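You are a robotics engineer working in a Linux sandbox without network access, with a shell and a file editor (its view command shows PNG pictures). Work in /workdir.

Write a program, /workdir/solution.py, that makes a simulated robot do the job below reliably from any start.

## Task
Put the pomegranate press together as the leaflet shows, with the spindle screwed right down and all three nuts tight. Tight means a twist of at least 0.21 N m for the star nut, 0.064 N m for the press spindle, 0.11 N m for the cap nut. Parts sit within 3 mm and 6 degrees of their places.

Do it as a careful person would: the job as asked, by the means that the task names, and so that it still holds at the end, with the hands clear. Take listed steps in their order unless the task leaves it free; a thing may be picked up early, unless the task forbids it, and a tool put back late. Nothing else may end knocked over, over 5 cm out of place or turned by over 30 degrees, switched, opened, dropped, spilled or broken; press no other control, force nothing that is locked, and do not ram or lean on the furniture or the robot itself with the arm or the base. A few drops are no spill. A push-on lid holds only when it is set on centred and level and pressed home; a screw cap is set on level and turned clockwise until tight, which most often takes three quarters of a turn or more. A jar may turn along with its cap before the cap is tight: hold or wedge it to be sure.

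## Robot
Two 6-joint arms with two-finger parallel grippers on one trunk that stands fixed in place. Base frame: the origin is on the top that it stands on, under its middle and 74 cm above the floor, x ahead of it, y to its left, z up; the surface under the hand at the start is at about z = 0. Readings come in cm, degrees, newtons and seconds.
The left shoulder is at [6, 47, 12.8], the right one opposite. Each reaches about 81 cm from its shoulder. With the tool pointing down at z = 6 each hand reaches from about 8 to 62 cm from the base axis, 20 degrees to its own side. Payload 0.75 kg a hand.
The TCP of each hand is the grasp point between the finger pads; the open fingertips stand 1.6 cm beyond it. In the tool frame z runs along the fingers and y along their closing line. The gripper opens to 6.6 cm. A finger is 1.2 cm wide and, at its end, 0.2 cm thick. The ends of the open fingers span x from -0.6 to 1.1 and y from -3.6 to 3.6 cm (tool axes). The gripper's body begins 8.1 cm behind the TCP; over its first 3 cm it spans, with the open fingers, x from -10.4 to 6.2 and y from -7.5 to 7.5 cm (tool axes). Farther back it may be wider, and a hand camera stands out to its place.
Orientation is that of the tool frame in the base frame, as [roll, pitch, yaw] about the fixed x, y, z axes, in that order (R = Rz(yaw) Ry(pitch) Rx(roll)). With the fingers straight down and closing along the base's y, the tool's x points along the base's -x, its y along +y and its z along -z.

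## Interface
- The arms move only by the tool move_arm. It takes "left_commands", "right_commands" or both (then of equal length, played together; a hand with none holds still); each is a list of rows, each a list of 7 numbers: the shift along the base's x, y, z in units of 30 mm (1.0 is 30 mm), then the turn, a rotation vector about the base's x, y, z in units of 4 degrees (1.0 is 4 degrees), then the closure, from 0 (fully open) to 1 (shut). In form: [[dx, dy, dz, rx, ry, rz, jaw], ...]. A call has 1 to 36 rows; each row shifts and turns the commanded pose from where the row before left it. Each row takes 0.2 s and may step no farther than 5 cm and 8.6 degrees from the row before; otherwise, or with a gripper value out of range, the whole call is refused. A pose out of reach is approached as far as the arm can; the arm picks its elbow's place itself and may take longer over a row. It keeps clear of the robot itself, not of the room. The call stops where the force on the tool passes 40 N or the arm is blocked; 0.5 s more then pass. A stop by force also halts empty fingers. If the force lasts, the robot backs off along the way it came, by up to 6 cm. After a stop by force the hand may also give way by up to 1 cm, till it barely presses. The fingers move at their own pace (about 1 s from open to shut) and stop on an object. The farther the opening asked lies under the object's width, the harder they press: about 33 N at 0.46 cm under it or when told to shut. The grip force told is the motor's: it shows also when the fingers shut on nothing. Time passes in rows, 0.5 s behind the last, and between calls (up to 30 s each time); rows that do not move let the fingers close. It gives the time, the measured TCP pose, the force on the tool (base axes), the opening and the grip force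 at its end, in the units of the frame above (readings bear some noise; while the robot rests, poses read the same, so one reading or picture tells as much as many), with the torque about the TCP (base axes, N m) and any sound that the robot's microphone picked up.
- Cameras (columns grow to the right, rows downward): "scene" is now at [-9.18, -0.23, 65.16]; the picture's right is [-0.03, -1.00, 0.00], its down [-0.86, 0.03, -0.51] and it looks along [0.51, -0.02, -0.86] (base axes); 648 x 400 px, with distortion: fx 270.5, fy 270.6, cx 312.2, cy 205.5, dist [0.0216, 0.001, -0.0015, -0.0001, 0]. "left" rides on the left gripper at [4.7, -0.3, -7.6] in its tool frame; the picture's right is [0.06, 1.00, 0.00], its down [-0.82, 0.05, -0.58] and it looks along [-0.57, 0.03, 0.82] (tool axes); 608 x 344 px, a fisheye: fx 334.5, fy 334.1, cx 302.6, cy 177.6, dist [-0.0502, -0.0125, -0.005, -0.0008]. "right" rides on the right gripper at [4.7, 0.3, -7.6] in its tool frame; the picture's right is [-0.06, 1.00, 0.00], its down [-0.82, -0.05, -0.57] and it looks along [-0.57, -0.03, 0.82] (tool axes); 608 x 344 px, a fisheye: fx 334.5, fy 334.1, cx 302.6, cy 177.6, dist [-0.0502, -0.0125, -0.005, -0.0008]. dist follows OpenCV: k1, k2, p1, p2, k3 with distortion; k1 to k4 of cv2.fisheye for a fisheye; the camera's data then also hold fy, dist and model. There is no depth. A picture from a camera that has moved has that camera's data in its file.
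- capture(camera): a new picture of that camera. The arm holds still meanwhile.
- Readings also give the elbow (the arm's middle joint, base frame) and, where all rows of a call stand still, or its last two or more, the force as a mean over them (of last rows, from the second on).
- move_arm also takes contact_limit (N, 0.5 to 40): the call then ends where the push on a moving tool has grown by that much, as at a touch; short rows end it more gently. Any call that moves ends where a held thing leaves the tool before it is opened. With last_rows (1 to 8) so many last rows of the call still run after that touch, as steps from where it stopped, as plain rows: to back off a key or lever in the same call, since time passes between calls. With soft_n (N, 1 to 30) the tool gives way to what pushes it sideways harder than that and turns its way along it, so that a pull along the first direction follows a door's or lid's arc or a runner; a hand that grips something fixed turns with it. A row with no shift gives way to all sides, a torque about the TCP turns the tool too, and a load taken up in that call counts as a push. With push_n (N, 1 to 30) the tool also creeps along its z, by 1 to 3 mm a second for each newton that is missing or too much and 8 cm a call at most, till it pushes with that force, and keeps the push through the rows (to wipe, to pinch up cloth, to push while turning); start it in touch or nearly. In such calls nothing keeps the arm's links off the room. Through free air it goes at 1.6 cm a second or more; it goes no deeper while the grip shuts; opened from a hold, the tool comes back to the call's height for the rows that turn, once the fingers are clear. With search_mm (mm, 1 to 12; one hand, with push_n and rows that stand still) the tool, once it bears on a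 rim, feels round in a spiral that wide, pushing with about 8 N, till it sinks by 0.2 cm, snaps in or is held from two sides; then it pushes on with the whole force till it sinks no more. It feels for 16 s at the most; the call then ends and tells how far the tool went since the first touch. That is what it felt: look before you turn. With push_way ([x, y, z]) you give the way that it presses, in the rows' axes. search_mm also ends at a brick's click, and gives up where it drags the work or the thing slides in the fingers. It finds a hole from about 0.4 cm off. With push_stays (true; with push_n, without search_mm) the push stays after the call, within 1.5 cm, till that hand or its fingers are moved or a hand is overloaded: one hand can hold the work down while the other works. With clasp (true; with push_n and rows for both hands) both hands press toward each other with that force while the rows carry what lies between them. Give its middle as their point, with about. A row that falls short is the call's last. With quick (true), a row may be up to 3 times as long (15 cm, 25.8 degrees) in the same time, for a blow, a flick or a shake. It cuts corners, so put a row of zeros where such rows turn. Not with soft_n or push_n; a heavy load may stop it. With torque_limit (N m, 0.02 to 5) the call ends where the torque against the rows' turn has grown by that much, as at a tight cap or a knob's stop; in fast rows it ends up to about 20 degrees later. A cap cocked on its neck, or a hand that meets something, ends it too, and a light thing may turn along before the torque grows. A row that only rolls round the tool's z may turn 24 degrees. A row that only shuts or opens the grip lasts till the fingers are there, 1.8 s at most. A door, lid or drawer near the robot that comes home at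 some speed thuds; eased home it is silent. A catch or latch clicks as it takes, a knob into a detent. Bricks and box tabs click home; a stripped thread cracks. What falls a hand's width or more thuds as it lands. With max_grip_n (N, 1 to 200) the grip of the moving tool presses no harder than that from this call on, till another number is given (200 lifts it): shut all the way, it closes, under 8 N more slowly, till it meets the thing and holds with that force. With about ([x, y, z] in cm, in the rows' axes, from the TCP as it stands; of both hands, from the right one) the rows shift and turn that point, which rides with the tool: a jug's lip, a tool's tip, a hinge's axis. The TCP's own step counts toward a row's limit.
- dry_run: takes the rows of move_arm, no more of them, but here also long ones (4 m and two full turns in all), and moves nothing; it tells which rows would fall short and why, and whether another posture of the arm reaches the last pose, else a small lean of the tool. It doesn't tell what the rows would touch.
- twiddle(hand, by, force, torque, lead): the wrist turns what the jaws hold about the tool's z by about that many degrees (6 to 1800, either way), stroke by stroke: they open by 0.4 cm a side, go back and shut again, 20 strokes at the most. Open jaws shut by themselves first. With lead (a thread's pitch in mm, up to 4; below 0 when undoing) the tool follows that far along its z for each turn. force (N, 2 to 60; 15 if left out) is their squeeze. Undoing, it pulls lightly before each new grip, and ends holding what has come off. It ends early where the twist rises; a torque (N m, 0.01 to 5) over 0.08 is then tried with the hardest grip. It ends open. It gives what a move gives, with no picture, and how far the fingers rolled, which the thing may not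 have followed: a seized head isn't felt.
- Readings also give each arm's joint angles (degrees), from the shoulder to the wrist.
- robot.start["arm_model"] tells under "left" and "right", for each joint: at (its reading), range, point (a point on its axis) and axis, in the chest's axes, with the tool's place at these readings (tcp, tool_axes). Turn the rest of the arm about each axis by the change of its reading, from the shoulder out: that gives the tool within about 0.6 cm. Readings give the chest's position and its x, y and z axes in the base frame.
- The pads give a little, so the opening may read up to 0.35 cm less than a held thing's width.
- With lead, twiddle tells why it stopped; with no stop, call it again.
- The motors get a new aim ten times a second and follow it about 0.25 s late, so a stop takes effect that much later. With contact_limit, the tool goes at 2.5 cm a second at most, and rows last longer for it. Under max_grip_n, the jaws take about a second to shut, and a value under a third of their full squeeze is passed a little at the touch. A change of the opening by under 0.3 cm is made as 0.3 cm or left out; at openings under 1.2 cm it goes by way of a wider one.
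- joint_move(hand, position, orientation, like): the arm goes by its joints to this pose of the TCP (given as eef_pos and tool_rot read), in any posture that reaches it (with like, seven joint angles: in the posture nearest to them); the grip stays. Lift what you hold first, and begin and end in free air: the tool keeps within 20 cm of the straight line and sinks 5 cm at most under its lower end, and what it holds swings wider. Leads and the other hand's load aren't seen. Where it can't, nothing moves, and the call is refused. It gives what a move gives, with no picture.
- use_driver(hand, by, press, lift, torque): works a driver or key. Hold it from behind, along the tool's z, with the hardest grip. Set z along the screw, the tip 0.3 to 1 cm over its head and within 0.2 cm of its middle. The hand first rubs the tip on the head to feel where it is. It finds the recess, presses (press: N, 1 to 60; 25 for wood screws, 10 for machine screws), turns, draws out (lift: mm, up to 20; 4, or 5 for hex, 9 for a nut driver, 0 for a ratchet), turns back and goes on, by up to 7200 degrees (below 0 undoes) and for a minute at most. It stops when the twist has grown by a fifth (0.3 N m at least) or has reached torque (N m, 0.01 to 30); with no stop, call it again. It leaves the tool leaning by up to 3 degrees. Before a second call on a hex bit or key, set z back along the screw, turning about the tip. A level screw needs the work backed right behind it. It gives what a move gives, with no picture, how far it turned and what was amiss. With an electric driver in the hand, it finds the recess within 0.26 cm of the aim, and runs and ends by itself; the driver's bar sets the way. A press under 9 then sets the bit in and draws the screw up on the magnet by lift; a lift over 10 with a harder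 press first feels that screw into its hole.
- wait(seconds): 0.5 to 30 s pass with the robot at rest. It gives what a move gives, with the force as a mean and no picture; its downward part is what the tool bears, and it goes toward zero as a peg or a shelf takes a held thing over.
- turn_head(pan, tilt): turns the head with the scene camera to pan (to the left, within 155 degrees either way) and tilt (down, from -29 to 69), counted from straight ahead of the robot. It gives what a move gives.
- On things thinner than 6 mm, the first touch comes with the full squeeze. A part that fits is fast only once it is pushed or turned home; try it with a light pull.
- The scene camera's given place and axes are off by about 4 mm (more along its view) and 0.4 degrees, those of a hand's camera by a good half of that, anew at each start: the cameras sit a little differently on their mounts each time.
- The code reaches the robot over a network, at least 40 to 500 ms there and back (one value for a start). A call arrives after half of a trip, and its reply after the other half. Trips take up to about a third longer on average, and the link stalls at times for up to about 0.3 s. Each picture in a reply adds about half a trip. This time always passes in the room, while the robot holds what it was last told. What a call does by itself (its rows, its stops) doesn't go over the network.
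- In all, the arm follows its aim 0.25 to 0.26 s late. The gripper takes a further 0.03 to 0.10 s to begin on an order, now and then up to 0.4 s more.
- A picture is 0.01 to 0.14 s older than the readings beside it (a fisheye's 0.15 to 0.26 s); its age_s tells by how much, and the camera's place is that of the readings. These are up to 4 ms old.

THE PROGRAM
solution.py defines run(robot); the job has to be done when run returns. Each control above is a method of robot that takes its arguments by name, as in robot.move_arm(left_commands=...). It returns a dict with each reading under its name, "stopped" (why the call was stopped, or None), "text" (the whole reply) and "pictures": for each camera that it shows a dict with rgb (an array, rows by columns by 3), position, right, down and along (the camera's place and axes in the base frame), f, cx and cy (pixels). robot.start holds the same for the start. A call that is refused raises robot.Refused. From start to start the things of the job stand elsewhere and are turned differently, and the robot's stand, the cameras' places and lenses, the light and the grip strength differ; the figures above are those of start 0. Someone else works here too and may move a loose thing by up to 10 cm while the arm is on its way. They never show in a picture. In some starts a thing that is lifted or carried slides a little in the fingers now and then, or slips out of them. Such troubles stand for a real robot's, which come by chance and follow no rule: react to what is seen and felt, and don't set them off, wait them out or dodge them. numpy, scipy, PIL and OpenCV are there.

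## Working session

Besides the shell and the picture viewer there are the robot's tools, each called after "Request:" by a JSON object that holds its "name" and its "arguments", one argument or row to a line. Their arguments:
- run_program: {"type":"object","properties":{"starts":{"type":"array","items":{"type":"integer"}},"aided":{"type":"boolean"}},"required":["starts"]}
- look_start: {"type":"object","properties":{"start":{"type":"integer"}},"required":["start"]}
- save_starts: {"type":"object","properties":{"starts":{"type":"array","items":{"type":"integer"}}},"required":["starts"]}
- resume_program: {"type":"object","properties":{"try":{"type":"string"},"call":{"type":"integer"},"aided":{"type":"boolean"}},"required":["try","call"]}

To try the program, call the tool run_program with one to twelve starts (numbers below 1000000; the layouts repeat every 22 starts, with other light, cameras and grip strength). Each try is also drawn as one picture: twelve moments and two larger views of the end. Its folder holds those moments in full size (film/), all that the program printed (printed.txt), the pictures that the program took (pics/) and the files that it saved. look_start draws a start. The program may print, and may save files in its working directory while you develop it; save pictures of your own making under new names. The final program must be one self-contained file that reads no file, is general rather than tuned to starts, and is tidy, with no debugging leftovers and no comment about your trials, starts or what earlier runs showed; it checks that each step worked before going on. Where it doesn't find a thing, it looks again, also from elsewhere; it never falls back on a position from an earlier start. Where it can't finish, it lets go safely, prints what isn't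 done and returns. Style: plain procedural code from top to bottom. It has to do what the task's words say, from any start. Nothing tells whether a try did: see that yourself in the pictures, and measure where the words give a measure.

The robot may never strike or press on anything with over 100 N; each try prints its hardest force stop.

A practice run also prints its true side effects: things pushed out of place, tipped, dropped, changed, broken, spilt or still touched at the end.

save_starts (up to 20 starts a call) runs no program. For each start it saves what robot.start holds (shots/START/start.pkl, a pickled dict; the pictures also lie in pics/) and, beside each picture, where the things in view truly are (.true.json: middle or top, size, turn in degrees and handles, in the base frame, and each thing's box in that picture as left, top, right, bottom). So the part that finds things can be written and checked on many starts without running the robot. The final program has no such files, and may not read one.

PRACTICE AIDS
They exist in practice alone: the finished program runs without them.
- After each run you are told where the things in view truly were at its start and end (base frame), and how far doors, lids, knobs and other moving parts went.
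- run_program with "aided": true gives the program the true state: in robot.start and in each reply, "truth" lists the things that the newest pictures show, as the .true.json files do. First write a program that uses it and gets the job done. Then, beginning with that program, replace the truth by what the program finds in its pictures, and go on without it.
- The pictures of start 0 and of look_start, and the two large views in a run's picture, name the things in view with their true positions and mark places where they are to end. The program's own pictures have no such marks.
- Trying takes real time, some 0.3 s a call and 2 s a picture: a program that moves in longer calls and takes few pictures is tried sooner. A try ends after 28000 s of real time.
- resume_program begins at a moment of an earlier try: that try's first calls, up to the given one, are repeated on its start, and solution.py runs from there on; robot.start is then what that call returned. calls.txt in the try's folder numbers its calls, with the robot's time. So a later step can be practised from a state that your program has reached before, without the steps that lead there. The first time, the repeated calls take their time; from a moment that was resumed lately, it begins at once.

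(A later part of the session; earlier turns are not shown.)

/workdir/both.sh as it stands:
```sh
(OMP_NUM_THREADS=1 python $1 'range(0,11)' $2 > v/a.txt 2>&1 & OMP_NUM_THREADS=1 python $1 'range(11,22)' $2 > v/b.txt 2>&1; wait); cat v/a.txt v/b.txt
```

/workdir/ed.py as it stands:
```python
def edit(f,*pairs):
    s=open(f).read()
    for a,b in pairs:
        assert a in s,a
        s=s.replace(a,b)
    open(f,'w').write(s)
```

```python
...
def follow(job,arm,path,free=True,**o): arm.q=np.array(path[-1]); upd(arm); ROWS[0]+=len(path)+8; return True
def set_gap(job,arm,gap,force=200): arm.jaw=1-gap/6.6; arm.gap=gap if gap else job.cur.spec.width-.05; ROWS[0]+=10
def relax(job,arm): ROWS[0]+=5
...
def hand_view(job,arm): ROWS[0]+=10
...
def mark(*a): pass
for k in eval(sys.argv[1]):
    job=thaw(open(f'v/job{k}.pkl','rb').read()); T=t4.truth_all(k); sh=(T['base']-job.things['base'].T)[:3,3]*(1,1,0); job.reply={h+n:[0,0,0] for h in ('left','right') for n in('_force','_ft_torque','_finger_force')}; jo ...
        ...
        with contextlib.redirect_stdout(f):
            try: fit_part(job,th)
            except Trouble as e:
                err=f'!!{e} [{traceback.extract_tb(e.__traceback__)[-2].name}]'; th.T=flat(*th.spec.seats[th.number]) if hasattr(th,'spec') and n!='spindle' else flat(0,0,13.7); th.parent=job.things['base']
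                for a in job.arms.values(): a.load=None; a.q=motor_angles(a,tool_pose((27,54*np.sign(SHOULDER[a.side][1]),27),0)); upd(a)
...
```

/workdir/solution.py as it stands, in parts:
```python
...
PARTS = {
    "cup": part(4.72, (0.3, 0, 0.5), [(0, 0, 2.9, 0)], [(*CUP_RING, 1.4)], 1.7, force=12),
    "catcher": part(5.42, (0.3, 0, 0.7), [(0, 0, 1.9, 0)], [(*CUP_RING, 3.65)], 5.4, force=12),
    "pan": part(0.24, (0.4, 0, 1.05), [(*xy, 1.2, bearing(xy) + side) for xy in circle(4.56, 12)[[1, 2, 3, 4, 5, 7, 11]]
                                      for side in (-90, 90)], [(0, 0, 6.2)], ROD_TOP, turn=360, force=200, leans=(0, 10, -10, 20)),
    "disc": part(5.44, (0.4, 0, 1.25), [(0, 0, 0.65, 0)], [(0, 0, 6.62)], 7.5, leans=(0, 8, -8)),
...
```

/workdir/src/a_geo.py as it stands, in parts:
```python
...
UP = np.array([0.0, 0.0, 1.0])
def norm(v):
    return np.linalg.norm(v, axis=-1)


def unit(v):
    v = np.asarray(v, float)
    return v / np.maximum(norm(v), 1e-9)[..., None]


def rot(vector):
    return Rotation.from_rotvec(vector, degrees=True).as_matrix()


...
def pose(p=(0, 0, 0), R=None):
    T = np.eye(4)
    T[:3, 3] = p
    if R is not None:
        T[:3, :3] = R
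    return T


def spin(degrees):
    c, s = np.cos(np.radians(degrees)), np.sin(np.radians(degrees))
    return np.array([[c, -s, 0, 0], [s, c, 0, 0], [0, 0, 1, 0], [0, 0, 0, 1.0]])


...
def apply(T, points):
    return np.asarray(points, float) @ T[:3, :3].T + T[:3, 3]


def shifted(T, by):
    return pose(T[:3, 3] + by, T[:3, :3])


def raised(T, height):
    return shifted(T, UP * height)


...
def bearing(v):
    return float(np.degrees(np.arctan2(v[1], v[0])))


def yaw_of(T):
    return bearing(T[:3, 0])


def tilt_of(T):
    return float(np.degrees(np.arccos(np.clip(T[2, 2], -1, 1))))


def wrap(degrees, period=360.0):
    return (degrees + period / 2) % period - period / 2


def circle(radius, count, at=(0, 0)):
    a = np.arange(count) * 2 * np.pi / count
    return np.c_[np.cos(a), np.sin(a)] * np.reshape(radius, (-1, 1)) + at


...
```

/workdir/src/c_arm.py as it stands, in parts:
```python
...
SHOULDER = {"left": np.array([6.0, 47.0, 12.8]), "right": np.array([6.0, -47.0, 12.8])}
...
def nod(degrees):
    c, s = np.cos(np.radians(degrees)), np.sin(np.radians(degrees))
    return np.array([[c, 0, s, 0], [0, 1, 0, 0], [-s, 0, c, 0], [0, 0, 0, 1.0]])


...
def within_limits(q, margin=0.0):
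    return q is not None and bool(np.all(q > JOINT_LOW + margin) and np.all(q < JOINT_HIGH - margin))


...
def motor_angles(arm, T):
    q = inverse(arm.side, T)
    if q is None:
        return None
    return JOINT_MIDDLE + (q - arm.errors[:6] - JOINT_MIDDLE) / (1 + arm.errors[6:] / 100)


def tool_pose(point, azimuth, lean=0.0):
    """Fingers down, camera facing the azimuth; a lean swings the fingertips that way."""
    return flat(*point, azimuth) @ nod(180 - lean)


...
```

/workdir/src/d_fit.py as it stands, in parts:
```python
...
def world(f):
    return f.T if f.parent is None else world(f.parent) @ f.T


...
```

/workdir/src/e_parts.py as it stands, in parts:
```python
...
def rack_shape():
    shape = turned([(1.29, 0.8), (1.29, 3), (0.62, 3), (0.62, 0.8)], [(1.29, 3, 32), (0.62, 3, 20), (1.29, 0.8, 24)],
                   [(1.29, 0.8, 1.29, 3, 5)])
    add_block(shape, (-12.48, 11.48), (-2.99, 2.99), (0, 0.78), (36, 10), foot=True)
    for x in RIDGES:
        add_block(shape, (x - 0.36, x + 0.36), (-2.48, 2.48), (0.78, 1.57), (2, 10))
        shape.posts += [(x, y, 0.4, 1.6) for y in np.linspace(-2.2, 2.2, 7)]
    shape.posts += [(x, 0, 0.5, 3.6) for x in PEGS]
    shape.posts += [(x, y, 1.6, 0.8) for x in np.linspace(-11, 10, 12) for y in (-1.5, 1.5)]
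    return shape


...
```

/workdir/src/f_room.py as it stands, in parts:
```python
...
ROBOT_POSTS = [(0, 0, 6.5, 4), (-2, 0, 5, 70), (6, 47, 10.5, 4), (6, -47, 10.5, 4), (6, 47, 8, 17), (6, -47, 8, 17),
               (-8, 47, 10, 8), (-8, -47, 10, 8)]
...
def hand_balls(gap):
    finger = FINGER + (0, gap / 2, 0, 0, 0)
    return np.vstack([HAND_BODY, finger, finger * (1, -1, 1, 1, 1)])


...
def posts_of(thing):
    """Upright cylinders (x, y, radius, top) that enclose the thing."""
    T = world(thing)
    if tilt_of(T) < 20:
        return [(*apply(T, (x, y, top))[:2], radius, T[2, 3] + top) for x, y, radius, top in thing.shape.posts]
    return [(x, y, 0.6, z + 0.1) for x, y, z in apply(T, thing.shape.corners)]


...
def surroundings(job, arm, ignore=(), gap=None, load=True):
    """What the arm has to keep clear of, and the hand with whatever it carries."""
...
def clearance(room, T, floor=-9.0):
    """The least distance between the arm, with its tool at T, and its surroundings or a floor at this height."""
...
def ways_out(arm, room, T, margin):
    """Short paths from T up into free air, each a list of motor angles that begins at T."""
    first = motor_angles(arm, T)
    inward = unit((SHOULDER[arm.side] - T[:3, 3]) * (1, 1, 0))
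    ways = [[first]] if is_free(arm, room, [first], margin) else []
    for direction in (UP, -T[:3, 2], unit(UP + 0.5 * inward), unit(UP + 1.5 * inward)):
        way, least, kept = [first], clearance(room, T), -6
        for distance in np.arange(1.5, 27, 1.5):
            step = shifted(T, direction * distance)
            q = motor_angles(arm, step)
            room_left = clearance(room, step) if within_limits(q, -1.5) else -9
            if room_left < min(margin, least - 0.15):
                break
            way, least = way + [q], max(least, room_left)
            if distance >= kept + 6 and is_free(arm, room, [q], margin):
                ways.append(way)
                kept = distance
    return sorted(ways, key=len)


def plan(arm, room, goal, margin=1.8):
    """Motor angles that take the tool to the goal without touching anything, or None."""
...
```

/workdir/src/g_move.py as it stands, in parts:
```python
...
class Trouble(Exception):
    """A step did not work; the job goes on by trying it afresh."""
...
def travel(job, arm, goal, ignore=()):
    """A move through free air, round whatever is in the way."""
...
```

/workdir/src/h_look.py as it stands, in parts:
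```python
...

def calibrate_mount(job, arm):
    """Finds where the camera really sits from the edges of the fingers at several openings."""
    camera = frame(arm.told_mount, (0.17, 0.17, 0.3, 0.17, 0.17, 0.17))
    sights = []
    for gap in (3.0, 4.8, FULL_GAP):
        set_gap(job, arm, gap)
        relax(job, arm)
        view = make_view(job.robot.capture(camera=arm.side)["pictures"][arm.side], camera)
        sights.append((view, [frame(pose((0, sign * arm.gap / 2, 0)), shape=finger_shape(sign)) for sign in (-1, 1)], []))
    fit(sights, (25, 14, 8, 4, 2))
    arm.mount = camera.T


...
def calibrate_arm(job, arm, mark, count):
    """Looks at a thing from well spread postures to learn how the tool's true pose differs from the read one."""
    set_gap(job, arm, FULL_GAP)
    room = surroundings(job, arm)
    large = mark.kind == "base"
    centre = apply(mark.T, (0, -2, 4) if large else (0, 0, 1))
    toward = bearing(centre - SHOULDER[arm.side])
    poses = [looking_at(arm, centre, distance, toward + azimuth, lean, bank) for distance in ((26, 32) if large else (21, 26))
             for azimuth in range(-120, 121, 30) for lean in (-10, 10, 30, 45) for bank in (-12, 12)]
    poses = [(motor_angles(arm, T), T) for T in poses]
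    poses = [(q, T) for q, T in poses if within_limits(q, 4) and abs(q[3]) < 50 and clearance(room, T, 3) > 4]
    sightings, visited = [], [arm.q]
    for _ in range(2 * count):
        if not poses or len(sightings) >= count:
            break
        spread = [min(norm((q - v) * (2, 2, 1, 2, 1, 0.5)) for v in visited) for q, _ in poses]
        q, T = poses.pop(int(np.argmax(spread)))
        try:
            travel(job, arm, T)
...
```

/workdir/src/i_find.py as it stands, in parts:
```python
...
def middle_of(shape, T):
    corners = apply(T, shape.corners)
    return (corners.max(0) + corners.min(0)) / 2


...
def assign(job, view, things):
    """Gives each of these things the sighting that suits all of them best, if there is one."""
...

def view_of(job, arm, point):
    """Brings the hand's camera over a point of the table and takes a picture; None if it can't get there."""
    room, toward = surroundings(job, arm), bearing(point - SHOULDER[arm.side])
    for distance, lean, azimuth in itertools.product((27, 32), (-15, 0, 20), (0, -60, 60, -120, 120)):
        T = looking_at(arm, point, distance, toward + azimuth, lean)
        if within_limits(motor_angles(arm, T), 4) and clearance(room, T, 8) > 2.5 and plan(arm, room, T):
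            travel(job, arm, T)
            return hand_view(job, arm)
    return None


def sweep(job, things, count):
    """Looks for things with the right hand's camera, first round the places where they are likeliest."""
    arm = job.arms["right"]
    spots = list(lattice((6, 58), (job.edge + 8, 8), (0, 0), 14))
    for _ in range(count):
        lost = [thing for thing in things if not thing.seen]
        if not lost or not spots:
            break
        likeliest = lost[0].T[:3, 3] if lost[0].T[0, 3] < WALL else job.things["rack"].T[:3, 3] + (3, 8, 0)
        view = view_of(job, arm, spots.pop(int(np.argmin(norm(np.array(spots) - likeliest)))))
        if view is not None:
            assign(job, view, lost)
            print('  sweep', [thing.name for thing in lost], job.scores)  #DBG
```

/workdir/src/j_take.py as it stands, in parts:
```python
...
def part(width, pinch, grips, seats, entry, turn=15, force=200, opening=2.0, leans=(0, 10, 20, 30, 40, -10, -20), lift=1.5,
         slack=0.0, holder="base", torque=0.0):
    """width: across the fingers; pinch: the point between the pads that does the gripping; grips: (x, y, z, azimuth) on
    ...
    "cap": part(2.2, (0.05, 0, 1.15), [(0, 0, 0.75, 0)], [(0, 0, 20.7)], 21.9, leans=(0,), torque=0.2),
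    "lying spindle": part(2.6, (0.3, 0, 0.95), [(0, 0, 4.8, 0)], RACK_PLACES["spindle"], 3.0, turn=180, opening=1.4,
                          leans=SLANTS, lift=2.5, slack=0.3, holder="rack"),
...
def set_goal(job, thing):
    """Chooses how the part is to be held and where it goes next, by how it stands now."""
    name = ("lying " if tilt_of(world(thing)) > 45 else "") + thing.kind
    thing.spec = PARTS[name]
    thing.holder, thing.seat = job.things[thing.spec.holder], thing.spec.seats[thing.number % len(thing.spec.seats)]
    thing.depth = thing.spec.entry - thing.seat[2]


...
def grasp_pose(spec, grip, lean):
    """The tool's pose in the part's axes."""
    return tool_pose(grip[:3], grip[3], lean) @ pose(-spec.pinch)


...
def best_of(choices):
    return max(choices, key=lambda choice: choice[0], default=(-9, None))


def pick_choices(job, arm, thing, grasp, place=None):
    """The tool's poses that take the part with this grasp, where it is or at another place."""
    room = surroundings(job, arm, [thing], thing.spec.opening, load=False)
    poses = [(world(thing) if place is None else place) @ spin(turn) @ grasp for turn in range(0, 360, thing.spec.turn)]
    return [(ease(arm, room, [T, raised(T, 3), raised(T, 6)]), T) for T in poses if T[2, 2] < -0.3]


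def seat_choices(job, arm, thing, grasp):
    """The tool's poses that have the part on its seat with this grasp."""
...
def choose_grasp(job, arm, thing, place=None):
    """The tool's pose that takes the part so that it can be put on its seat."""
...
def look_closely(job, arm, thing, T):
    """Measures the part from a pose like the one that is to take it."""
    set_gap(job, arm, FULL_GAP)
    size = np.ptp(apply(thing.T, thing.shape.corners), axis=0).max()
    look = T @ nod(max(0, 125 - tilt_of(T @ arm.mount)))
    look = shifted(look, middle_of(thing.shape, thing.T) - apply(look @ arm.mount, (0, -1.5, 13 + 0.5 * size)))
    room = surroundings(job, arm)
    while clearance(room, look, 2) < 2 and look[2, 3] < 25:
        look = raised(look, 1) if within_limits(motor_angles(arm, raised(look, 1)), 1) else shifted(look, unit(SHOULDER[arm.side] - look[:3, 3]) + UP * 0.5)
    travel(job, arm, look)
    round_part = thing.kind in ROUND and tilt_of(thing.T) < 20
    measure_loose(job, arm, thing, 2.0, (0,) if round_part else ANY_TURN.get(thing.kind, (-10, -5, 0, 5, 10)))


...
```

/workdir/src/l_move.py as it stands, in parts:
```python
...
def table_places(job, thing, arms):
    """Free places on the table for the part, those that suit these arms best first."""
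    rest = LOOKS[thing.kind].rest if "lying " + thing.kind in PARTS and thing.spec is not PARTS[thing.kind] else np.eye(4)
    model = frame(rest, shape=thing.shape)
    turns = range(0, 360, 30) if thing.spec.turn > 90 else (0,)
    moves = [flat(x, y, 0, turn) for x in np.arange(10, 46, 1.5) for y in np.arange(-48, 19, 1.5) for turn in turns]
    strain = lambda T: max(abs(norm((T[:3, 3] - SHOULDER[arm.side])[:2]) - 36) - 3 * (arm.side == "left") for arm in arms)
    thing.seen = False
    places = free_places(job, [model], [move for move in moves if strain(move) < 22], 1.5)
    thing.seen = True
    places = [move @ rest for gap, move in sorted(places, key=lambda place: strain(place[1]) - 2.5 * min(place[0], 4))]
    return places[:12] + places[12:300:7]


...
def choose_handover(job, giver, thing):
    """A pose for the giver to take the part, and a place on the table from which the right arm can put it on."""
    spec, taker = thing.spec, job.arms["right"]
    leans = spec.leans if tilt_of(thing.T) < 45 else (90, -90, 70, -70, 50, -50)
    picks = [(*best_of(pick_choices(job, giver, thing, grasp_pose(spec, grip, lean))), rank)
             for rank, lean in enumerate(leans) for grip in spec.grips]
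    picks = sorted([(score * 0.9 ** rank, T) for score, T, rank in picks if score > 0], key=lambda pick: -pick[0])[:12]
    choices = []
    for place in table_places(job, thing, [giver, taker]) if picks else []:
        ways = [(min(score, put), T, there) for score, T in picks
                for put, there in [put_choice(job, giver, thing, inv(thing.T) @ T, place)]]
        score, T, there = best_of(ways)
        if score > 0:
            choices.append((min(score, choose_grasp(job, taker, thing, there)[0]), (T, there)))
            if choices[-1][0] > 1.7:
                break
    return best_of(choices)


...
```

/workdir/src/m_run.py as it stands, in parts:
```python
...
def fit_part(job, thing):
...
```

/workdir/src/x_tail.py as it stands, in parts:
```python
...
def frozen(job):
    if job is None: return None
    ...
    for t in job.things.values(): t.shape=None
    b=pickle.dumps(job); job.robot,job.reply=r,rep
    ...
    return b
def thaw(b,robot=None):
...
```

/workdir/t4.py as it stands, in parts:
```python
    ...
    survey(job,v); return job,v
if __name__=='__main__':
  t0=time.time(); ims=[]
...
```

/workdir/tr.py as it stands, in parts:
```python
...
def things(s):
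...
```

View /workdir/start0/pics/000_scene.png

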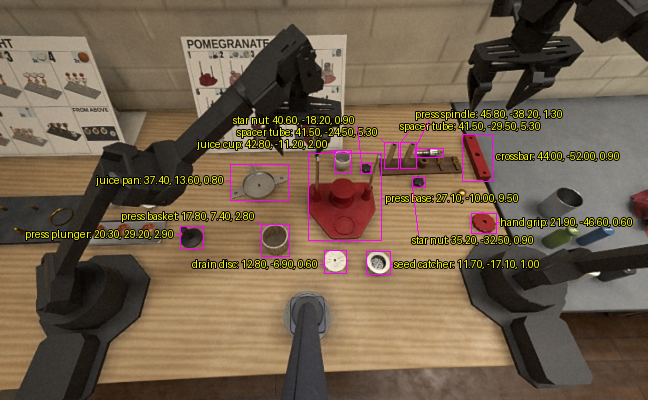

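```bash
cd /workdir && cat ed.py && python - <<'E'
from ed import edit
edit('/workdir/ghost.py',("arm.gap=gap if gap else job.cur.spec.width-.05","arm.gap=gap if gap else PARTS[job.cur.kind].width-.05"))
E
sh both.sh ghost.py
```

```text
def edit(f,*pairs):
    s=open(f).read()
    for a,b in pairs:
        assert a in s,a
        s=s.replace(a,b)
    open(f,'w').write(s)
0 8 1023 ["pan -9 l-9 !!the pan can't be taken [fit_part]", 'plunger -9 l2.0 ', "spindle -9 r-9 !!the spindle can't be taken [fit_part]"]
1 9 1188 ['pan -0.3 l2.64 ', 'disc -9 l2.41 ', "spindle -9 r-9 !!the spindle can't be taken [fit_part]"]
2 8 1206 []
3 7 1109 ['plunger -9 l2.0 ', "spindle -9 r-9 !!the spindle can't be taken [fit_part]"]
4 9 1176 ['pan -9 l1.97 !!no free way to a pose [approach]']
5 7 1030 ['pan -1.12 l2.4 ', 'plunger 2.0 !!no free way to a pose [look_closely]', "spindle -9 r-9 !!the spindle can't be taken [fit_part]"]
6 9 1240 ['pan -1.07 l2.88 ']
7 9 1265 ['disc -9 l2.41 ', 'DRAG']
8 10 1287 ["pan 1.47 !!the pan can't be brought to its place [put_on]", 'disc -9 l2.41 ', 'basket -9 l3.0 ', 'plunger -9 l2.0 ']
9 7 1024 ["spindle -9 r-9 !!the spindle can't be taken [fit_part]"]
10 8 1240 ['pan -9 l2.88 ', 'disc -9 l2.41 ']
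11 7 1017 ['pan -9 l2.88 ', "star 1 -9 r-9 !!the star 1 can't be taken [fit_part]", "spindle -9 r-9 !!the spindle can't be taken [fit_part]"]
12 9 1261 ['pan -9 l2.5 ', 'DRAG']
13 18 1422 ['pan -9 l2.59 ', 'disc -9 l2.41 ', "basket 2.8 !!the basket can't be brought to its place [put_on]", 'plunger -9 l2.0 ', 'DRAG', 'spindle -9 2.68 r1.82 ']
14 8 1237 ['pan -0.29 l1.86 ']
15 9 1277 ['pan -9 l2.85 ', 'disc -9 l2.41 ', 'plunger -9 l2.0 ', 'DRAG', "cap -9 r-9 !!the cap can't be taken [fit_part]"]
16 10 1252 ['pan -0.29 l2.5 ', 'disc -9 l2.41 ', 'plunger -9 l2.0 ', 'DRAG', "spindle -9 r-9 !!the spindle can't be taken [fit_part]"]
17 8 1167 ['pan -0.84 l2.88 ', 'disc -9 l2.41 ', "star 2 -9 r-9 !!the star 2 can't be taken [fit_part]"]
18 10 1262 ['pan -9 l1.95 !!no free way to a pose [approach]', 'disc -9 l2.41 ', 'DRAG']
19 10 1299 ['pan -9 l1.86 ', 'disc -9 l2.41 ', 'spindle 0.89 2.68 ']
20 22 1412 ['pan -9 l1.57 ', 'disc -9 l2.41 ', 'DRAG', 'spindle -9 2.68 r1.81 ']
21 7 1030 ['disc -9 l2.41 ', "spindle -9 r-9 !!the spindle can't be taken [fit_part]", "cap -9 r-9 !!the cap can't be taken [fit_part]"]
```

```bash
cd /workdir && python - <<'E'
from ed import edit
edit('/workdir/ghost.py',("            try: fit_part(job,th)\n            except Trouble as e:\n","            st=frozen(job)\n            try: fit_part(job,th)\n            except Trouble as e:\n                open(f'v/g{k}_{n}.pkl','wb').write(st); open(f'v/g{k}_{n}_end.pkl','wb').write(frozen(job))\n"),
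("for k in eval(sys.argv[1]):","for k in eval(sys.argv[1]) if __name__=='__main__' else []:"))
E
cat > top.py <<'E'
from ghost import *
def G(k,n): return thaw(open(f'v/g{k}_{n}.pkl','rb').read())
def top(job,tag='',hands=(),S=5):
    im=np.full((int(85*S),int(125*S),3),255,np.uint8); px=lambda p:(int((50-p[1])*S),int((77-p[0])*S))
    posts=[(p,(200,200,200)) for p in ROBOT_POSTS]+[(p,(0,160,255)) for p in job.clutter]+[(p,(0,0,255) if t is getattr(job,'cur',None) else (255,0,0) if t.parent is None else (0,140,0)) for t in job.things.values() if t.seen for p in posts_of(t)]
    for p,c in sorted(posts,key=lambda a:a[0][3]): cv2.circle(im,px(p),max(1,int(p[2]*S)),c,1 if p[3]<8 else 2)
    for t in job.things.values():
        if t.seen and t.parent is None and t.kind not in('washer',): cv2.putText(im,t.name[:6],px(world(t)[:3,3]),0,.35,(0,0,0),1)
    for T in hands:
        for b in apply(T,hand_balls(4)[:,:3]): cv2.circle(im,px(b),1,(255,0,255),-1)
    cv2.line(im,px((0,job.edge)),px((75,job.edge)),(0,0,0)); cv2.putText(im,str(tag),(4,16),0,.6,(0,0,0),1); return im
if __name__=='__main__':
    L=eval(sys.argv[1]); ims=[top(G(*a),a,S=4) for a in L]
    while len(ims)%3: ims.append(ims[0]*0)
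    cv2.imwrite('v/o.png',np.vstack([np.hstack(ims[i:i+3]) for i in range(0,len(ims),3)]))
E
sh both.sh ghost.py >/dev/null; python top.py "[(0,'pan'),(4,'pan'),(5,'plunger'),(8,'pan'),(11,'star 1'),(13,'basket'),(15,'cap'),(17,'star 2'),(21,'cap')]"
```

```text
(no output)
```

View /workdir/v/o.png

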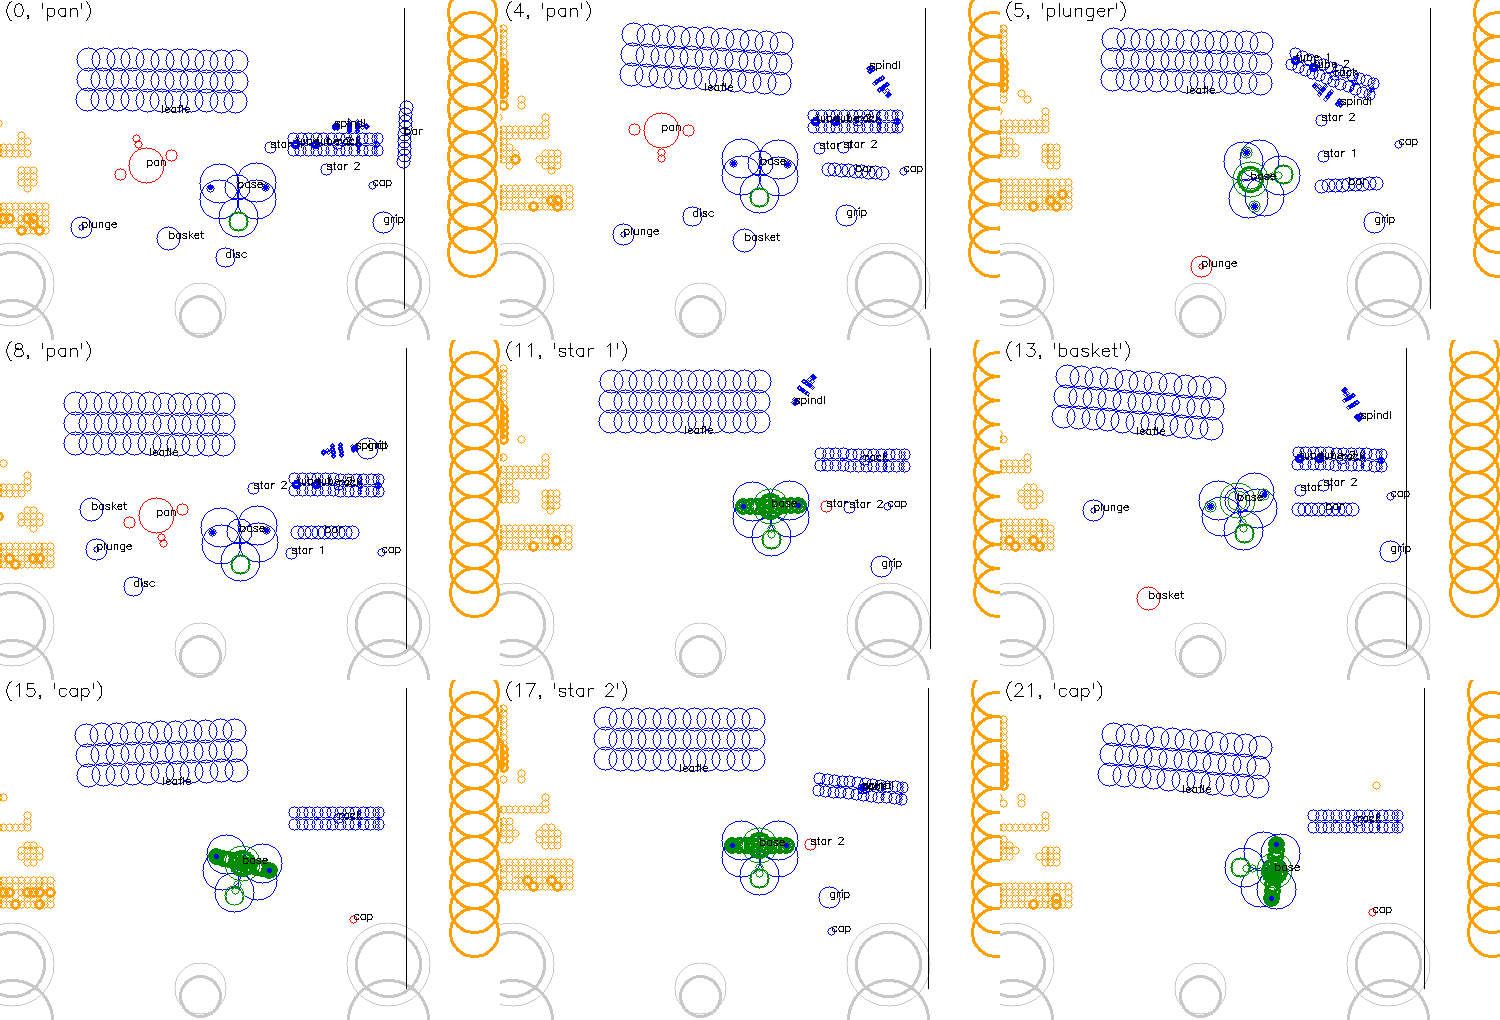

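```bash
cd /workdir && cat > t7.py <<'E'
from top import *
for k in (0,4,8,18,20):
    try: job=G(k,'pan')
    except Exception: continue
    th=job.cur; R,L=job.arms['right'],job.arms['left']; set_goal(job,th); spec=th.spec
    print(k,'seat',{(round(bearing(g[:2])),round(wrap(g[3]-bearing(g[:2]))),l):round(s,1) for g in spec.grips for l in (0,10,-10,20,-20,30) for s in [best_of(seat_choices(job,R,th,grasp_pose(spec,g,l)))[0]] if s>0})
    print('  left pick',{(round(bearing(g[:2])),round(wrap(g[3]-bearing(g[:2]))),l):round(s,1) for g in spec.grips for l in (0,20,) for s in [best_of(pick_choices(job,L,th,grasp_pose(spec,g,l)))[0]] if s>0})
    t=time.time(); P=table_places(job,th,[L,R]); print('  ',len(P),round(time.time()-t,1),[(*p[:2,3].round().astype(int).tolist(),round(yaw_of(p)),round(choose_grasp(job,R,th,p)[0],1)) for p in P[:30]],round(time.time()-t,1))
E
python t7.py
```

```text
0 seat {(30, -90, 20): np.float64(1.7), (60, 90, -10): np.float64(1.9), (90, -90, 0): np.float64(3.0), (90, -90, 10): np.float64(2.7), (90, -90, -10): np.float64(2.4), (90, 90, 0): np.float64(3.0), (90, 90, 10): np.float64(2.9), (90, 90, -10): np.float64(2.1), (120, -90, -10): np.float64(2.1), (120, 90, 10): np.float64(2.2), (150, 90, 20): np.float64(2.4), (150, 90, 30): np.float64(2.7), (-150, -90, 20): np.float64(2.4), (-150, -90, 30): np.float64(2.7), (-30, -90, -20): np.float64(1.7), (-30, 90, 20): np.float64(2.3), (-30, 90, 30): np.float64(2.7)}
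  left pick {(30, -90, 0): np.float64(3.0), (30, -90, 20): np.float64(2.9), (30, 90, 0): np.float64(3.0), (30, 90, 20): np.float64(2.9), (60, -90, 0): np.float64(3.0), (60, -90, 20): np.float64(2.9), (60, 90, 0): np.float64(3.0), (60, 90, 20): np.float64(2.9), (90, -90, 0): np.float64(2.4), (90, -90, 20): np.float64(2.1), (90, 90, 0): np.float64(3.0), (90, 90, 20): np.float64(2.9), (120, -90, 0): np.float64(2.3), (120, -90, 20): np.float64(2.1), (120, 90, 0): np.float64(3.0), (120, 90, 20): np.float64(2.9), (150, -90, 0): np.float64(3.0), (150, -90, 20): np.float64(2.9), (150, 90, 0): np.float64(3.0), (150, 90, 20): np.float64(2.9), (-150, -90, 0): np.float64(3.0), (-150, -90, 20): np.float64(2.9), (-150, 90, 0): np.float64(3.0), (-150, 90, 20): np.float64(2.9), (-30, -90, 0): np.float64(3.0), (-30, -90, 20): np.float64(2.9), (-30, 90, 0): np.float64(3.0), (-30, 90, 20): np.float64(2.9)}
   0 0.4 [] 0.4
4 seat {(60, -90, 10): np.float64(1.7), (60, 90, -10): np.float64(1.9), (90, -90, 0): np.float64(3.0), (90, -90, 10): np.float64(2.8), (90, -90, -10): np.float64(2.4), (90, 90, 0): np.float64(3.0), (90, 90, 10): np.float64(2.9), (90, 90, -10): np.float64(2.2), (120, -90, -10): np.float64(2.1), (120, 90, 10): np.float64(2.2), (150, 90, 20): np.float64(2.4), (150, 90, 30): np.float64(2.5), (-150, -90, 20): np.float64(2.4), (-150, -90, 30): np.float64(2.7), (-30, 90, 20): np.float64(2.3), (-30, 90, 30): np.float64(2.7)}
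  left pick {(30, -90, 0): np.float64(2.7), (30, 90, 0): np.float64(2.6), (30, 90, 20): np.float64(2.9), (60, -90, 0): np.float64(2.5), (60, -90, 20): np.float64(2.8), (60, 90, 0): np.float64(2.6), (90, -90, 0): np.float64(2.9), (90, -90, 20): np.float64(2.9), (90, 90, 0): np.float64(3.0), (120, -90, 0): np.float64(3.0), (120, -90, 20): np.float64(2.9), (120, 90, 0): np.float64(2.8), (150, -90, 0): np.float64(3.0), (150, -90, 20): np.float64(3.0), (-150, -90, 0): np.float64(3.0), (-150, -90, 20): np.float64(2.9), (-150, 90, 0): np.float64(3.0), (-150, 90, 20): np.float64(2.9), (-30, -90, 0): np.float64(2.5), (-30, 90, 0): np.float64(3.0), (-30, 90, 20): np.float64(2.9)}
   22 0.4 [(13, -2, 60, np.float64(1.5)), (13, 0, 60, np.float64(1.5)), (13, 2, 60, np.float64(2.0)), (13, 3, 120, np.float64(1.8)), (13, 4, 120, np.float64(1.8)), (13, 3, -120, np.float64(2.6)), (13, 6, 120, np.float64(1.6)), (12, 9, 90, np.float64(1.9)), (13, 8, 90, np.float64(2.4)), (12, 8, 90, np.float64(1.6)), (12, 8, 120, -0.0), (12, 6, 90, np.float64(1.6)), (12, 6, 120, np.float64(1.6)), (13, 9, 0, np.float64(1.5)), (16, 9, 0, np.float64(1.6)), (10, 10, 180, np.float64(2.9)), (10, 9, 90, np.float64(1.6)), (32, 4, -30, np.float64(1.5)), (14, 9, -150, np.float64(2.9)), (34, 2, 150, np.float64(2.4)), (13, 10, -30, np.float64(1.5)), (13, 10, 180, np.float64(2.9))] 2.9
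8 seat {(30, -90, 20): np.float64(1.8), (30, 90, -20): np.float64(1.1), (60, 90, -10): np.float64(2.0), (90, -90, 0): np.float64(3.0), (90, -90, 10): np.float64(2.8), (90, -90, -10): np.float64(2.4), (90, 90, 0): np.float64(3.0), (90, 90, 10): np.float64(2.9), (90, 90, -10): np.float64(2.2), (120, -90, -10): np.float64(2.1), (120, 90, 10): np.float64(2.2), (150, 90, 20): np.float64(2.4), (150, 90, 30): np.float64(2.7), (-150, -90, 20): np.float64(2.4), (-150, -90, 30): np.float64(2.7), (-30, -90, -20): np.float64(1.7), (-30, 90, 20): np.float64(2.3), (-30, 90, 30): np.float64(2.7)}
  left pick {(30, -90, 0): np.float64(3.0), (30, -90, 20): np.float64(2.9), (30, 90, 0): np.float64(3.0), (30, 90, 20): np.float64(2.9), (60, -90, 0): np.float64(3.0), (60, -90, 20): np.float64(2.9), (60, 90, 0): np.float64(3.0), (60, 90, 20): np.float64(2.9), (90, -90, 0): np.float64(3.0), (90, -90, 20): np.float64(2.9), (90, 90, 0): np.float64(3.0), (90, 90, 20): np.float64(2.8), (120, -90, 0): np.float64(3.0), (120, -90, 20): np.float64(3.0), (150, -90, 0): np.float64(3.0), (150, -90, 20): np.float64(2.9), (150, 90, 0): np.float64(3.0), (150, 90, 20): np.float64(2.9), (-150, -90, 0): np.float64(3.0), (-150, -90, 20): np.float64(2.9), (-150, 90, 0): np.float64(3.0), (-150, 90, 20): np.float64(2.9), (-30, -90, 0): np.float64(3.0), (-30, -90, 20): np.float64(2.9), (-30, 90, 0): np.float64(3.0), (-30, 90, 20): np.float64(2.7)}
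   31 0.4 [(14, -2, -150, np.float64(1.6)), (16, 3, -120, np.float64(2.6)), (14, 3, -120, np.float64(2.9)), (13, 0, 90, np.float64(1.6)), (16, 2, -120, np.float64(2.0)), (14, 2, -120, np.float64(2.9)), (14, 0, -120, np.float64(2.5)), (16, 0, -150, np.float64(1.6)), (16, 0, -120, np.float64(1.6)), (13, 2, 90, np.float64(1.6)), (14, 2, 90, np.float64(1.6)), (16, 2, -150, np.float64(2.5)), (18, 4, -120, np.float64(2.6)), (13, 4, 120, np.float64(1.8)), (13, 4, 150, np.float64(2.9)), (14, 4, -120, np.float64(2.9)), (19, 4, 180, np.float64(2.9)), (20, 6, -120, np.float64(2.2)), (16, 6, 30, np.float64(2.7)), (16, 4, 60, np.float64(2.9)), (22, 6, 180, np.float64(2.2)), (25, 8, 180, np.float64(2.3)), (18, 6, 150, np.float64(2.9)), (19, 8, -120, np.float64(2.9)), (18, 8, 0, np.float64(1.6)), (24, 8, 60, np.float64(2.4)), (10, -14, -90, np.float64(1.7)), (19, 8, 150, np.float64(2.9)), (25, 8, -30, np.float64(1.6)), (28, 6, 150, np.float64(1.9))] 3.7
18 seat {(90, -90, 0): np.float64(2.8), (90, -90, -10): np.float64(2.4), (90, 90, 0): np.float64(2.6), (90, 90, 10): np.float64(2.9), (120, -90, -10): np.float64(2.0), (120, 90, 10): np.float64(2.0), (-150, -90, 20): np.float64(2.4), (-150, -90, 30): np.float64(2.7), (-30, 90, 20): np.float64(2.4), (-30, 90, 30): np.float64(2.7)}
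  left pick {(30, -90, 0): np.float64(3.0), (30, -90, 20): np.float64(2.9), (30, 90, 0): np.float64(3.0), (30, 90, 20): np.float64(2.9), (60, -90, 0): np.float64(3.0), (60, -90, 20): np.float64(2.9), (60, 90, 0): np.float64(3.0), (60, 90, 20): np.float64(2.9), (90, -90, 0): np.float64(3.0), (90, -90, 20): np.float64(2.9), (90, 90, 0): np.float64(3.0), (90, 90, 20): np.float64(2.9), (120, 90, 0): np.float64(3.0), (120, 90, 20): np.float64(3.0), (150, -90, 0): np.float64(2.7), (150, -90, 20): np.float64(2.4), (150, 90, 0): np.float64(3.0), (150, 90, 20): np.float64(2.9), (-150, -90, 0): np.float64(3.0), (-150, -90, 20): np.float64(2.8), (-150, 90, 0): np.float64(3.0), (-150, 90, 20): np.float64(2.9), (-30, -90, 0): np.float64(3.0), (-30, -90, 20): np.float64(3.0)}
   37 0.4 [(14, 0, 90, np.float64(1.5)), (13, -2, 90, np.float64(1.6)), (13, -2, 120, np.float64(1.9)), (14, -3, -150, np.float64(2.7)), (14, -3, 30, np.float64(2.7)), (14, 2, 90, np.float64(1.6)), (14, -2, 30, np.float64(2.7)), (14, -2, -150, np.float64(2.7)), (14, -2, 120, np.float64(2.7)), (14, -2, -60, np.float64(2.7)), (13, -2, 60, np.float64(1.6)), (16, -2, -150, np.float64(2.4)), (16, -2, -90, np.float64(2.4)), (14, -3, 120, np.float64(2.4)), (14, 0, -120, np.float64(2.5)), (13, 2, 120, np.float64(1.7)), (14, 3, 150, np.float64(2.5)), (12, -8, 60, np.float64(1.6)), (13, 3, 90, np.float64(1.6)), (13, -9, 60, np.float64(1.8)), (10, -12, 0, np.float64(2.7)), (13, 4, -30, np.float64(2.7)), (10, -12, 180, np.float64(2.7)), (10, -9, 60, np.float64(1.6)), (10, -10, 180, np.float64(2.7)), (10, -14, -90, np.float64(2.5)), (13, -8, 120, np.float64(2.5)), (10, -12, -90, np.float64(2.5)), (12, -10, 90, np.float64(2.7)), (13, -12, -30, np.float64(2.7))] 3.8
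```

```bash
cd /workdir && python - <<'E'
from ed import edit
edit('src/f_room.py',("""    for direction in (UP, -T[:3, 2], unit(UP + 0.5 * inward), unit(UP + 1.5 * inward)):
        way, least, kept = [first], clearance(room, T), -6
        for distance in np.arange(1.5, 27, 1.5):
            step = shifted(T, direction * distance)
""","""    usual = [(0, direction) for direction in (UP, -T[:3, 2], unit(UP + 0.5 * inward), unit(UP + 1.5 * inward))]
    for lift, direction in usual + [(lift, unit((*xy, 1.2))) for lift in (3, 9) for xy in circle(1, 6)]:
        if lift and len(ways) > 2:
            break
        way, least, kept = [first], clearance(room, T), -6
        for distance in np.arange(1.5, 27, 1.5):
            step = shifted(T, UP * min(distance, lift) + direction * max(distance - lift, 0))
"""))
edit('src/e_parts.py',("    shape.posts += [(x, y, 1.6, 0.8) for x","    shape.posts += [(x, y, 1.6, 0.5) for x"))
edit('src/h_look.py',("def calibrate_mount(job, arm):",'''def bring_camera(job, arm, point, distance, like):
    """Travels to a free pose, turned much like the given one, from which the hand's camera shows the point."""
    room, across = surroundings(job, arm), unit(np.cross(point - SHOULDER[arm.side], UP))
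    changes = itertools.product((0, -30, 30, -70, 70, -120, 120, 180), (0, 12, -12, 25, -25, 40), (0, 3, 7, 12))
    for turn, lean, farther in sorted(changes, key=lambda change: np.abs(change) @ (0.1, 0.25, 0.7)):
        T = pose(R=rot(across * lean)) @ spin(turn) @ like
        T = shifted(T, point - apply(T @ arm.mount, (0, -1.5, distance + farther)))
        if within_limits(motor_angles(arm, T), 2) and tilt_of(T @ arm.mount) > 115 and clearance(room, T, 2) > 2 and plan(arm, room, T):
            return travel(job, arm, T)
    raise Trouble("the camera can't be brought over a place")


def calibrate_mount(job, arm):'''))
s=open('src/i_find.py').read()
a=s.index('def view_of'); b=s.index('def sweep')
s=s[:a]+s[b:]
open('src/i_find.py','w').write(s)
edit('src/i_find.py',("""        view = view_of(job, arm, spots.pop(int(np.argmin(norm(np.array(spots) - likeliest)))))
        if view is not None:
            assign(job, view, lost)
            print('  sweep', [thing.name for thing in lost], job.scores)  #DBG
""","""        spot = spots.pop(int(np.argmin(norm(np.array(spots) - likeliest))))
        try:
            bring_camera(job, arm, spot, 27, tool_pose(spot, bearing(spot - SHOULDER[arm.side]), -15))
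        except Trouble:
            continue
        assign(job, hand_view(job, arm), lost)
        print('  sweep', [thing.name for thing in lost], job.scores)  #DBG
"""))
edit('src/j_take.py',("""    look = T @ nod(max(0, 125 - tilt_of(T @ arm.mount)))
    look = shifted(look, middle_of(thing.shape, thing.T) - apply(look @ arm.mount, (0, -1.5, 13 + 0.5 * size)))
    room = surroundings(job, arm)
    while clearance(room, look, 2) < 2 and look[2, 3] < 25:
        look = raised(look, 1) if within_limits(motor_angles(arm, raised(look, 1)), 1) else shifted(look, unit(SHOULDER[arm.side] - look[:3, 3]) + UP * 0.5)
    travel(job, arm, look)
""","""    bring_camera(job, arm, middle_of(thing.shape, thing.T), 13 + 0.5 * size, T @ nod(max(0, 125 - tilt_of(T @ arm.mount))))
"""),
("for T in poses if T[2, 2] < -0.3]","for T in poses\n            if T[2, 2] < -0.3 and apply(T, room.hand[:, :3])[:, 2].min() > 0.22]"),
('"lying spindle": part(2.6, (0.3, 0, 0.95)','"lying spindle": part(2.6, (0.4, 0, 1.25)'))
edit('src/l_move.py',("leans = spec.leans if tilt_of(thing.T) < 45 else (90, -90, 70, -70, 50, -50)","leans = (0, 10, 20, -10, 30, -20, 40, -30) if tilt_of(thing.T) < 45 else (90, -90, 70, -70, 50, -50)"),
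("if strain(move) < 22], 1.5)","if strain(move) < 30], 1.0)"),("if choices[-1][0] > 1.7:","if choices[-1][0] > 2.2 - 0.05 * len(choices):"),
("for y in np.arange(-48, 19, 1.5)","for y in np.arange(-48, 19, 1.5)"))
E
sh both.sh ghost.py
```

```text
0 11 1155 ['pan -9 l2.41 ', 'plunger -9 l2.0 ', "spindle -9 r-9 !!the spindle can't be taken [fit_part]"]
1 21 1380 ['pan -0.3 l2.64 ', 'disc -9 l2.41 ', 'spindle -9 2.68 r1.86 ']
2 9 1204 []
3 10 1096 ['plunger -9 l2.0 ', "spindle -9 r-9 !!the spindle can't be taken [fit_part]"]
4 11 1246 ['pan -9 l2.85 ']
5 22 1289 ['pan -1.12 l2.23 ', 'spindle -9 2.68 r1.82 ']
6 10 1244 ['pan -1.07 l2.88 ']
7 10 1310 ['disc -9 l2.41 ', 'DRAG', 'grip -9 r2.16 ']
8 13 1354 ['disc -9 l2.41 ', 'basket -9 l3.0 ', 'plunger -9 l2.0 ']
9 8 1019 ["spindle -9 r-9 !!the spindle can't be taken [fit_part]"]
10 10 1248 ['pan -9 l2.88 ', 'disc -9 l2.41 ']
11 10 1145 ['pan -9 l2.88 ', 'star 1 -9 r1.68 ', "spindle -9 r-9 !!the spindle can't be taken [fit_part]"]
12 11 1267 ['pan -9 l2.5 ', 'DRAG']
13 23 1465 ['pan -9 l2.59 ', 'disc -9 l2.41 ', 'plunger -9 l2.0 ', 'DRAG', 'spindle -9 2.68 r2.16 ']
14 10 1232 ['pan -0.29 l2.52 ']
15 13 1396 ['pan -9 l2.85 ', 'disc -9 l2.41 ', 'plunger -9 l2.0 ', 'DRAG', 'cap -9 r2.14 ']
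16 12 1242 ['pan -0.29 l2.5 ', 'disc -9 l2.41 ', 'plunger -9 l2.0 ', 'DRAG', "spindle -9 r-9 !!the spindle can't be taken [fit_part]"]
17 12 1294 ['pan -0.84 l2.88 ', 'disc -9 l2.41 ', 'star 2 -9 r1.31 ']
18 11 1347 ['pan -9 l2.7 ', 'disc -9 l2.41 ', 'DRAG']
19 11 1318 ['pan -9 l2.27 ', 'disc -9 l2.41 ']
20 21 1424 ['pan -9 l1.57 ', 'disc -9 l2.41 ', 'DRAG', 'spindle -9 2.68 r2.41 ']
21 10 1162 ['disc -9 l2.41 ', "spindle -9 r-9 !!the spindle can't be taken [fit_part]", 'cap -9 r1.77 ']
```

```bash
cd /workdir && cat > t7.py <<'E'
from top import *
ims=[]
for k in (0,3,9,11,16,21):
    job=G(k,'spindle'); th=job.cur; R=job.arms['right']; set_goal(job,th); spec=th.spec
    print(k,th.T[:3,3],th.T[:3,2],{l:round(float(best_of(pick_choices(job,R,th,grasp_pose(spec,spec.grips[0],l)))[0]),1) for l in (90,70,50,45,-90,-70,-50,-45)})
    t=time.time(); P=table_places(job,th,[R,R]); print('  ',len(P),round(time.time()-t,1),[(*p[:2,3].round().astype(int).tolist(),round(bearing(p[:3,2])),round(float(choose_grasp(job,R,th,p)[0]),1)) for p in P[:14]],round(time.time()-t,1))
    ims.append(top(job,k,S=4))
cv2.imwrite('v/o.png',np.vstack([np.hstack(ims[i:i+3]) for i in range(0,len(ims),3)]))
E
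python t7.py
```

```text
0 [ 45.31 -33.58   1.3 ] [ 0.02 -1.    0.  ] {90: -0.2, 70: -0.3, 50: -0.5, 45: -0.6, -90: -0.3, -70: -0.4, -50: -0.5, -45: -0.6}
   54 8.6 [(12, -17, 90, 2.0), (14, -16, 120, 1.1), (12, -7, -90, 1.3), (9, -8, -60, 2.5), (6, -13, 30, 1.7), (8, -15, 60, 1.6), (10, -15, 90, 1.0), (12, -15, 120, -9.0), (12, -6, -120, 2.4), (10, -6, -90, 1.2), (6, -14, 30, 1.3), (8, -16, 60, 1.5), (10, -17, 90, 1.4), (5, -12, 0, 0.8)] 9.7
3 [ 59.56 -26.36   1.3 ] [ 0.81 -0.59  0.  ] {90: -9.0, 70: -9.0, 50: -9.0, 45: -9.0, -90: -9.0, -70: -9.0, -50: -9.0, -45: -9.0}
   54 10.0 [(10, -12, 0, 1.0), (10, -14, 30, 2.1), (12, -16, 60, 2.2), (14, -17, 90, 2.2), (17, -16, 120, 1.8), (19, -10, -150, 2.6), (17, -8, -120, 1.4), (14, -7, -90, 1.4), (12, -8, -60, 1.9), (10, -10, -30, 1.1), (8, -12, 0, 1.2), (9, -14, 30, 2.1), (11, -16, 60, 2.2), (13, -7, -90, 1.4)] 10.9
9 [ 55.53 -40.86   2.1 ] [-1.    0.07  0.  ] {90: -0.2, 70: -0.3, 50: -0.3, 45: -0.3, -90: -0.1, -70: -0.2, -50: -0.3, -45: -0.3}
   54 10.3 [(36, -36, 60, -9.0), (38, -36, 90, -9.0), (41, -36, 120, -9.0), (10, -12, 0, 1.2), (10, -14, 30, 2.1), (12, -16, 60, 2.2), (14, -17, 90, 2.2), (17, -16, 120, 1.8), (19, -14, 150, 1.2), (19, -12, 180, 2.7), (19, -10, -150, 2.6), (17, -8, -120, 1.4), (14, -7, -90, 1.4), (40, -41, 90, 1.2)] 10.9
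11 [ 61.24 -23.62   1.3 ] [ 0.81 -0.59  0.  ] {90: -9.0, 70: -9.0, 50: -9.0, 45: -9.0, -90: -9.0, -70: -9.0, -50: -9.0, -45: -9.0}
   54 10.5 [(10, -12, 0, 1.8), (10, -14, 30, 2.5), (12, -16, 60, 2.2), (14, -17, 90, 2.2), (17, -16, 120, 1.8), (19, -14, 150, 1.2), (19, -12, 180, 2.7), (19, -10, -150, 2.6), (17, -8, -120, 1.4), (14, -7, -90, 1.4), (12, -8, -60, 1.8), (10, -10, -30, 1.2), (8, -12, 0, 2.4), (17, -10, -150, 2.6)] 11.4
16 [ 55.77 -26.61   1.3 ] [-0.69 -0.72  0.  ] {90: -0.4, 70: -0.5, 50: -0.5, 45: -0.5, -90: -0.4, -70: -0.5, -50: -0.5, -45: -0.5}
   54 8.6 [(36, -36, 60, 2.6), (38, -36, 90, 1.4), (38, -27, -90, 2.7), (36, -27, -60, 2.8), (32, -28, 0, 1.6), (33, -31, 30, 1.4), (35, -33, 60, -9.0), (37, -33, 90, -9.0), (39, -33, 120, -9.0), (39, -24, -120, 2.5), (33, -26, -30, 2.5), (41, -36, 120, 0.8), (41, -27, -120, 2.5), (31, -29, 30, 1.3)] 9.3
21 [ 45.24 -46.44   1.3 ] [1.   0.05 0.  ] {90: -1.2, 70: -1.1, 50: -9.0, 45: -9.0, -90: -9.0, -70: -9.0, -50: -9.0, -45: -9.0}
   54 11.0 [(9, -14, 30, 1.8), (11, -16, 60, 2.2), (13, -17, 90, 2.2), (15, -8, -120, 1.7), (13, -7, -90, -9.0), (11, -8, -60, -9.0), (12, -16, 60, 2.2), (17, -8, -120, 1.4), (14, -17, 90, 2.2), (14, -7, -90, -9.0), (7, -12, 0, 0.8), (7, -14, 30, 1.9), (9, -16, 60, 2.3), (7, -10, -30, -9.0)] 12.1
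```

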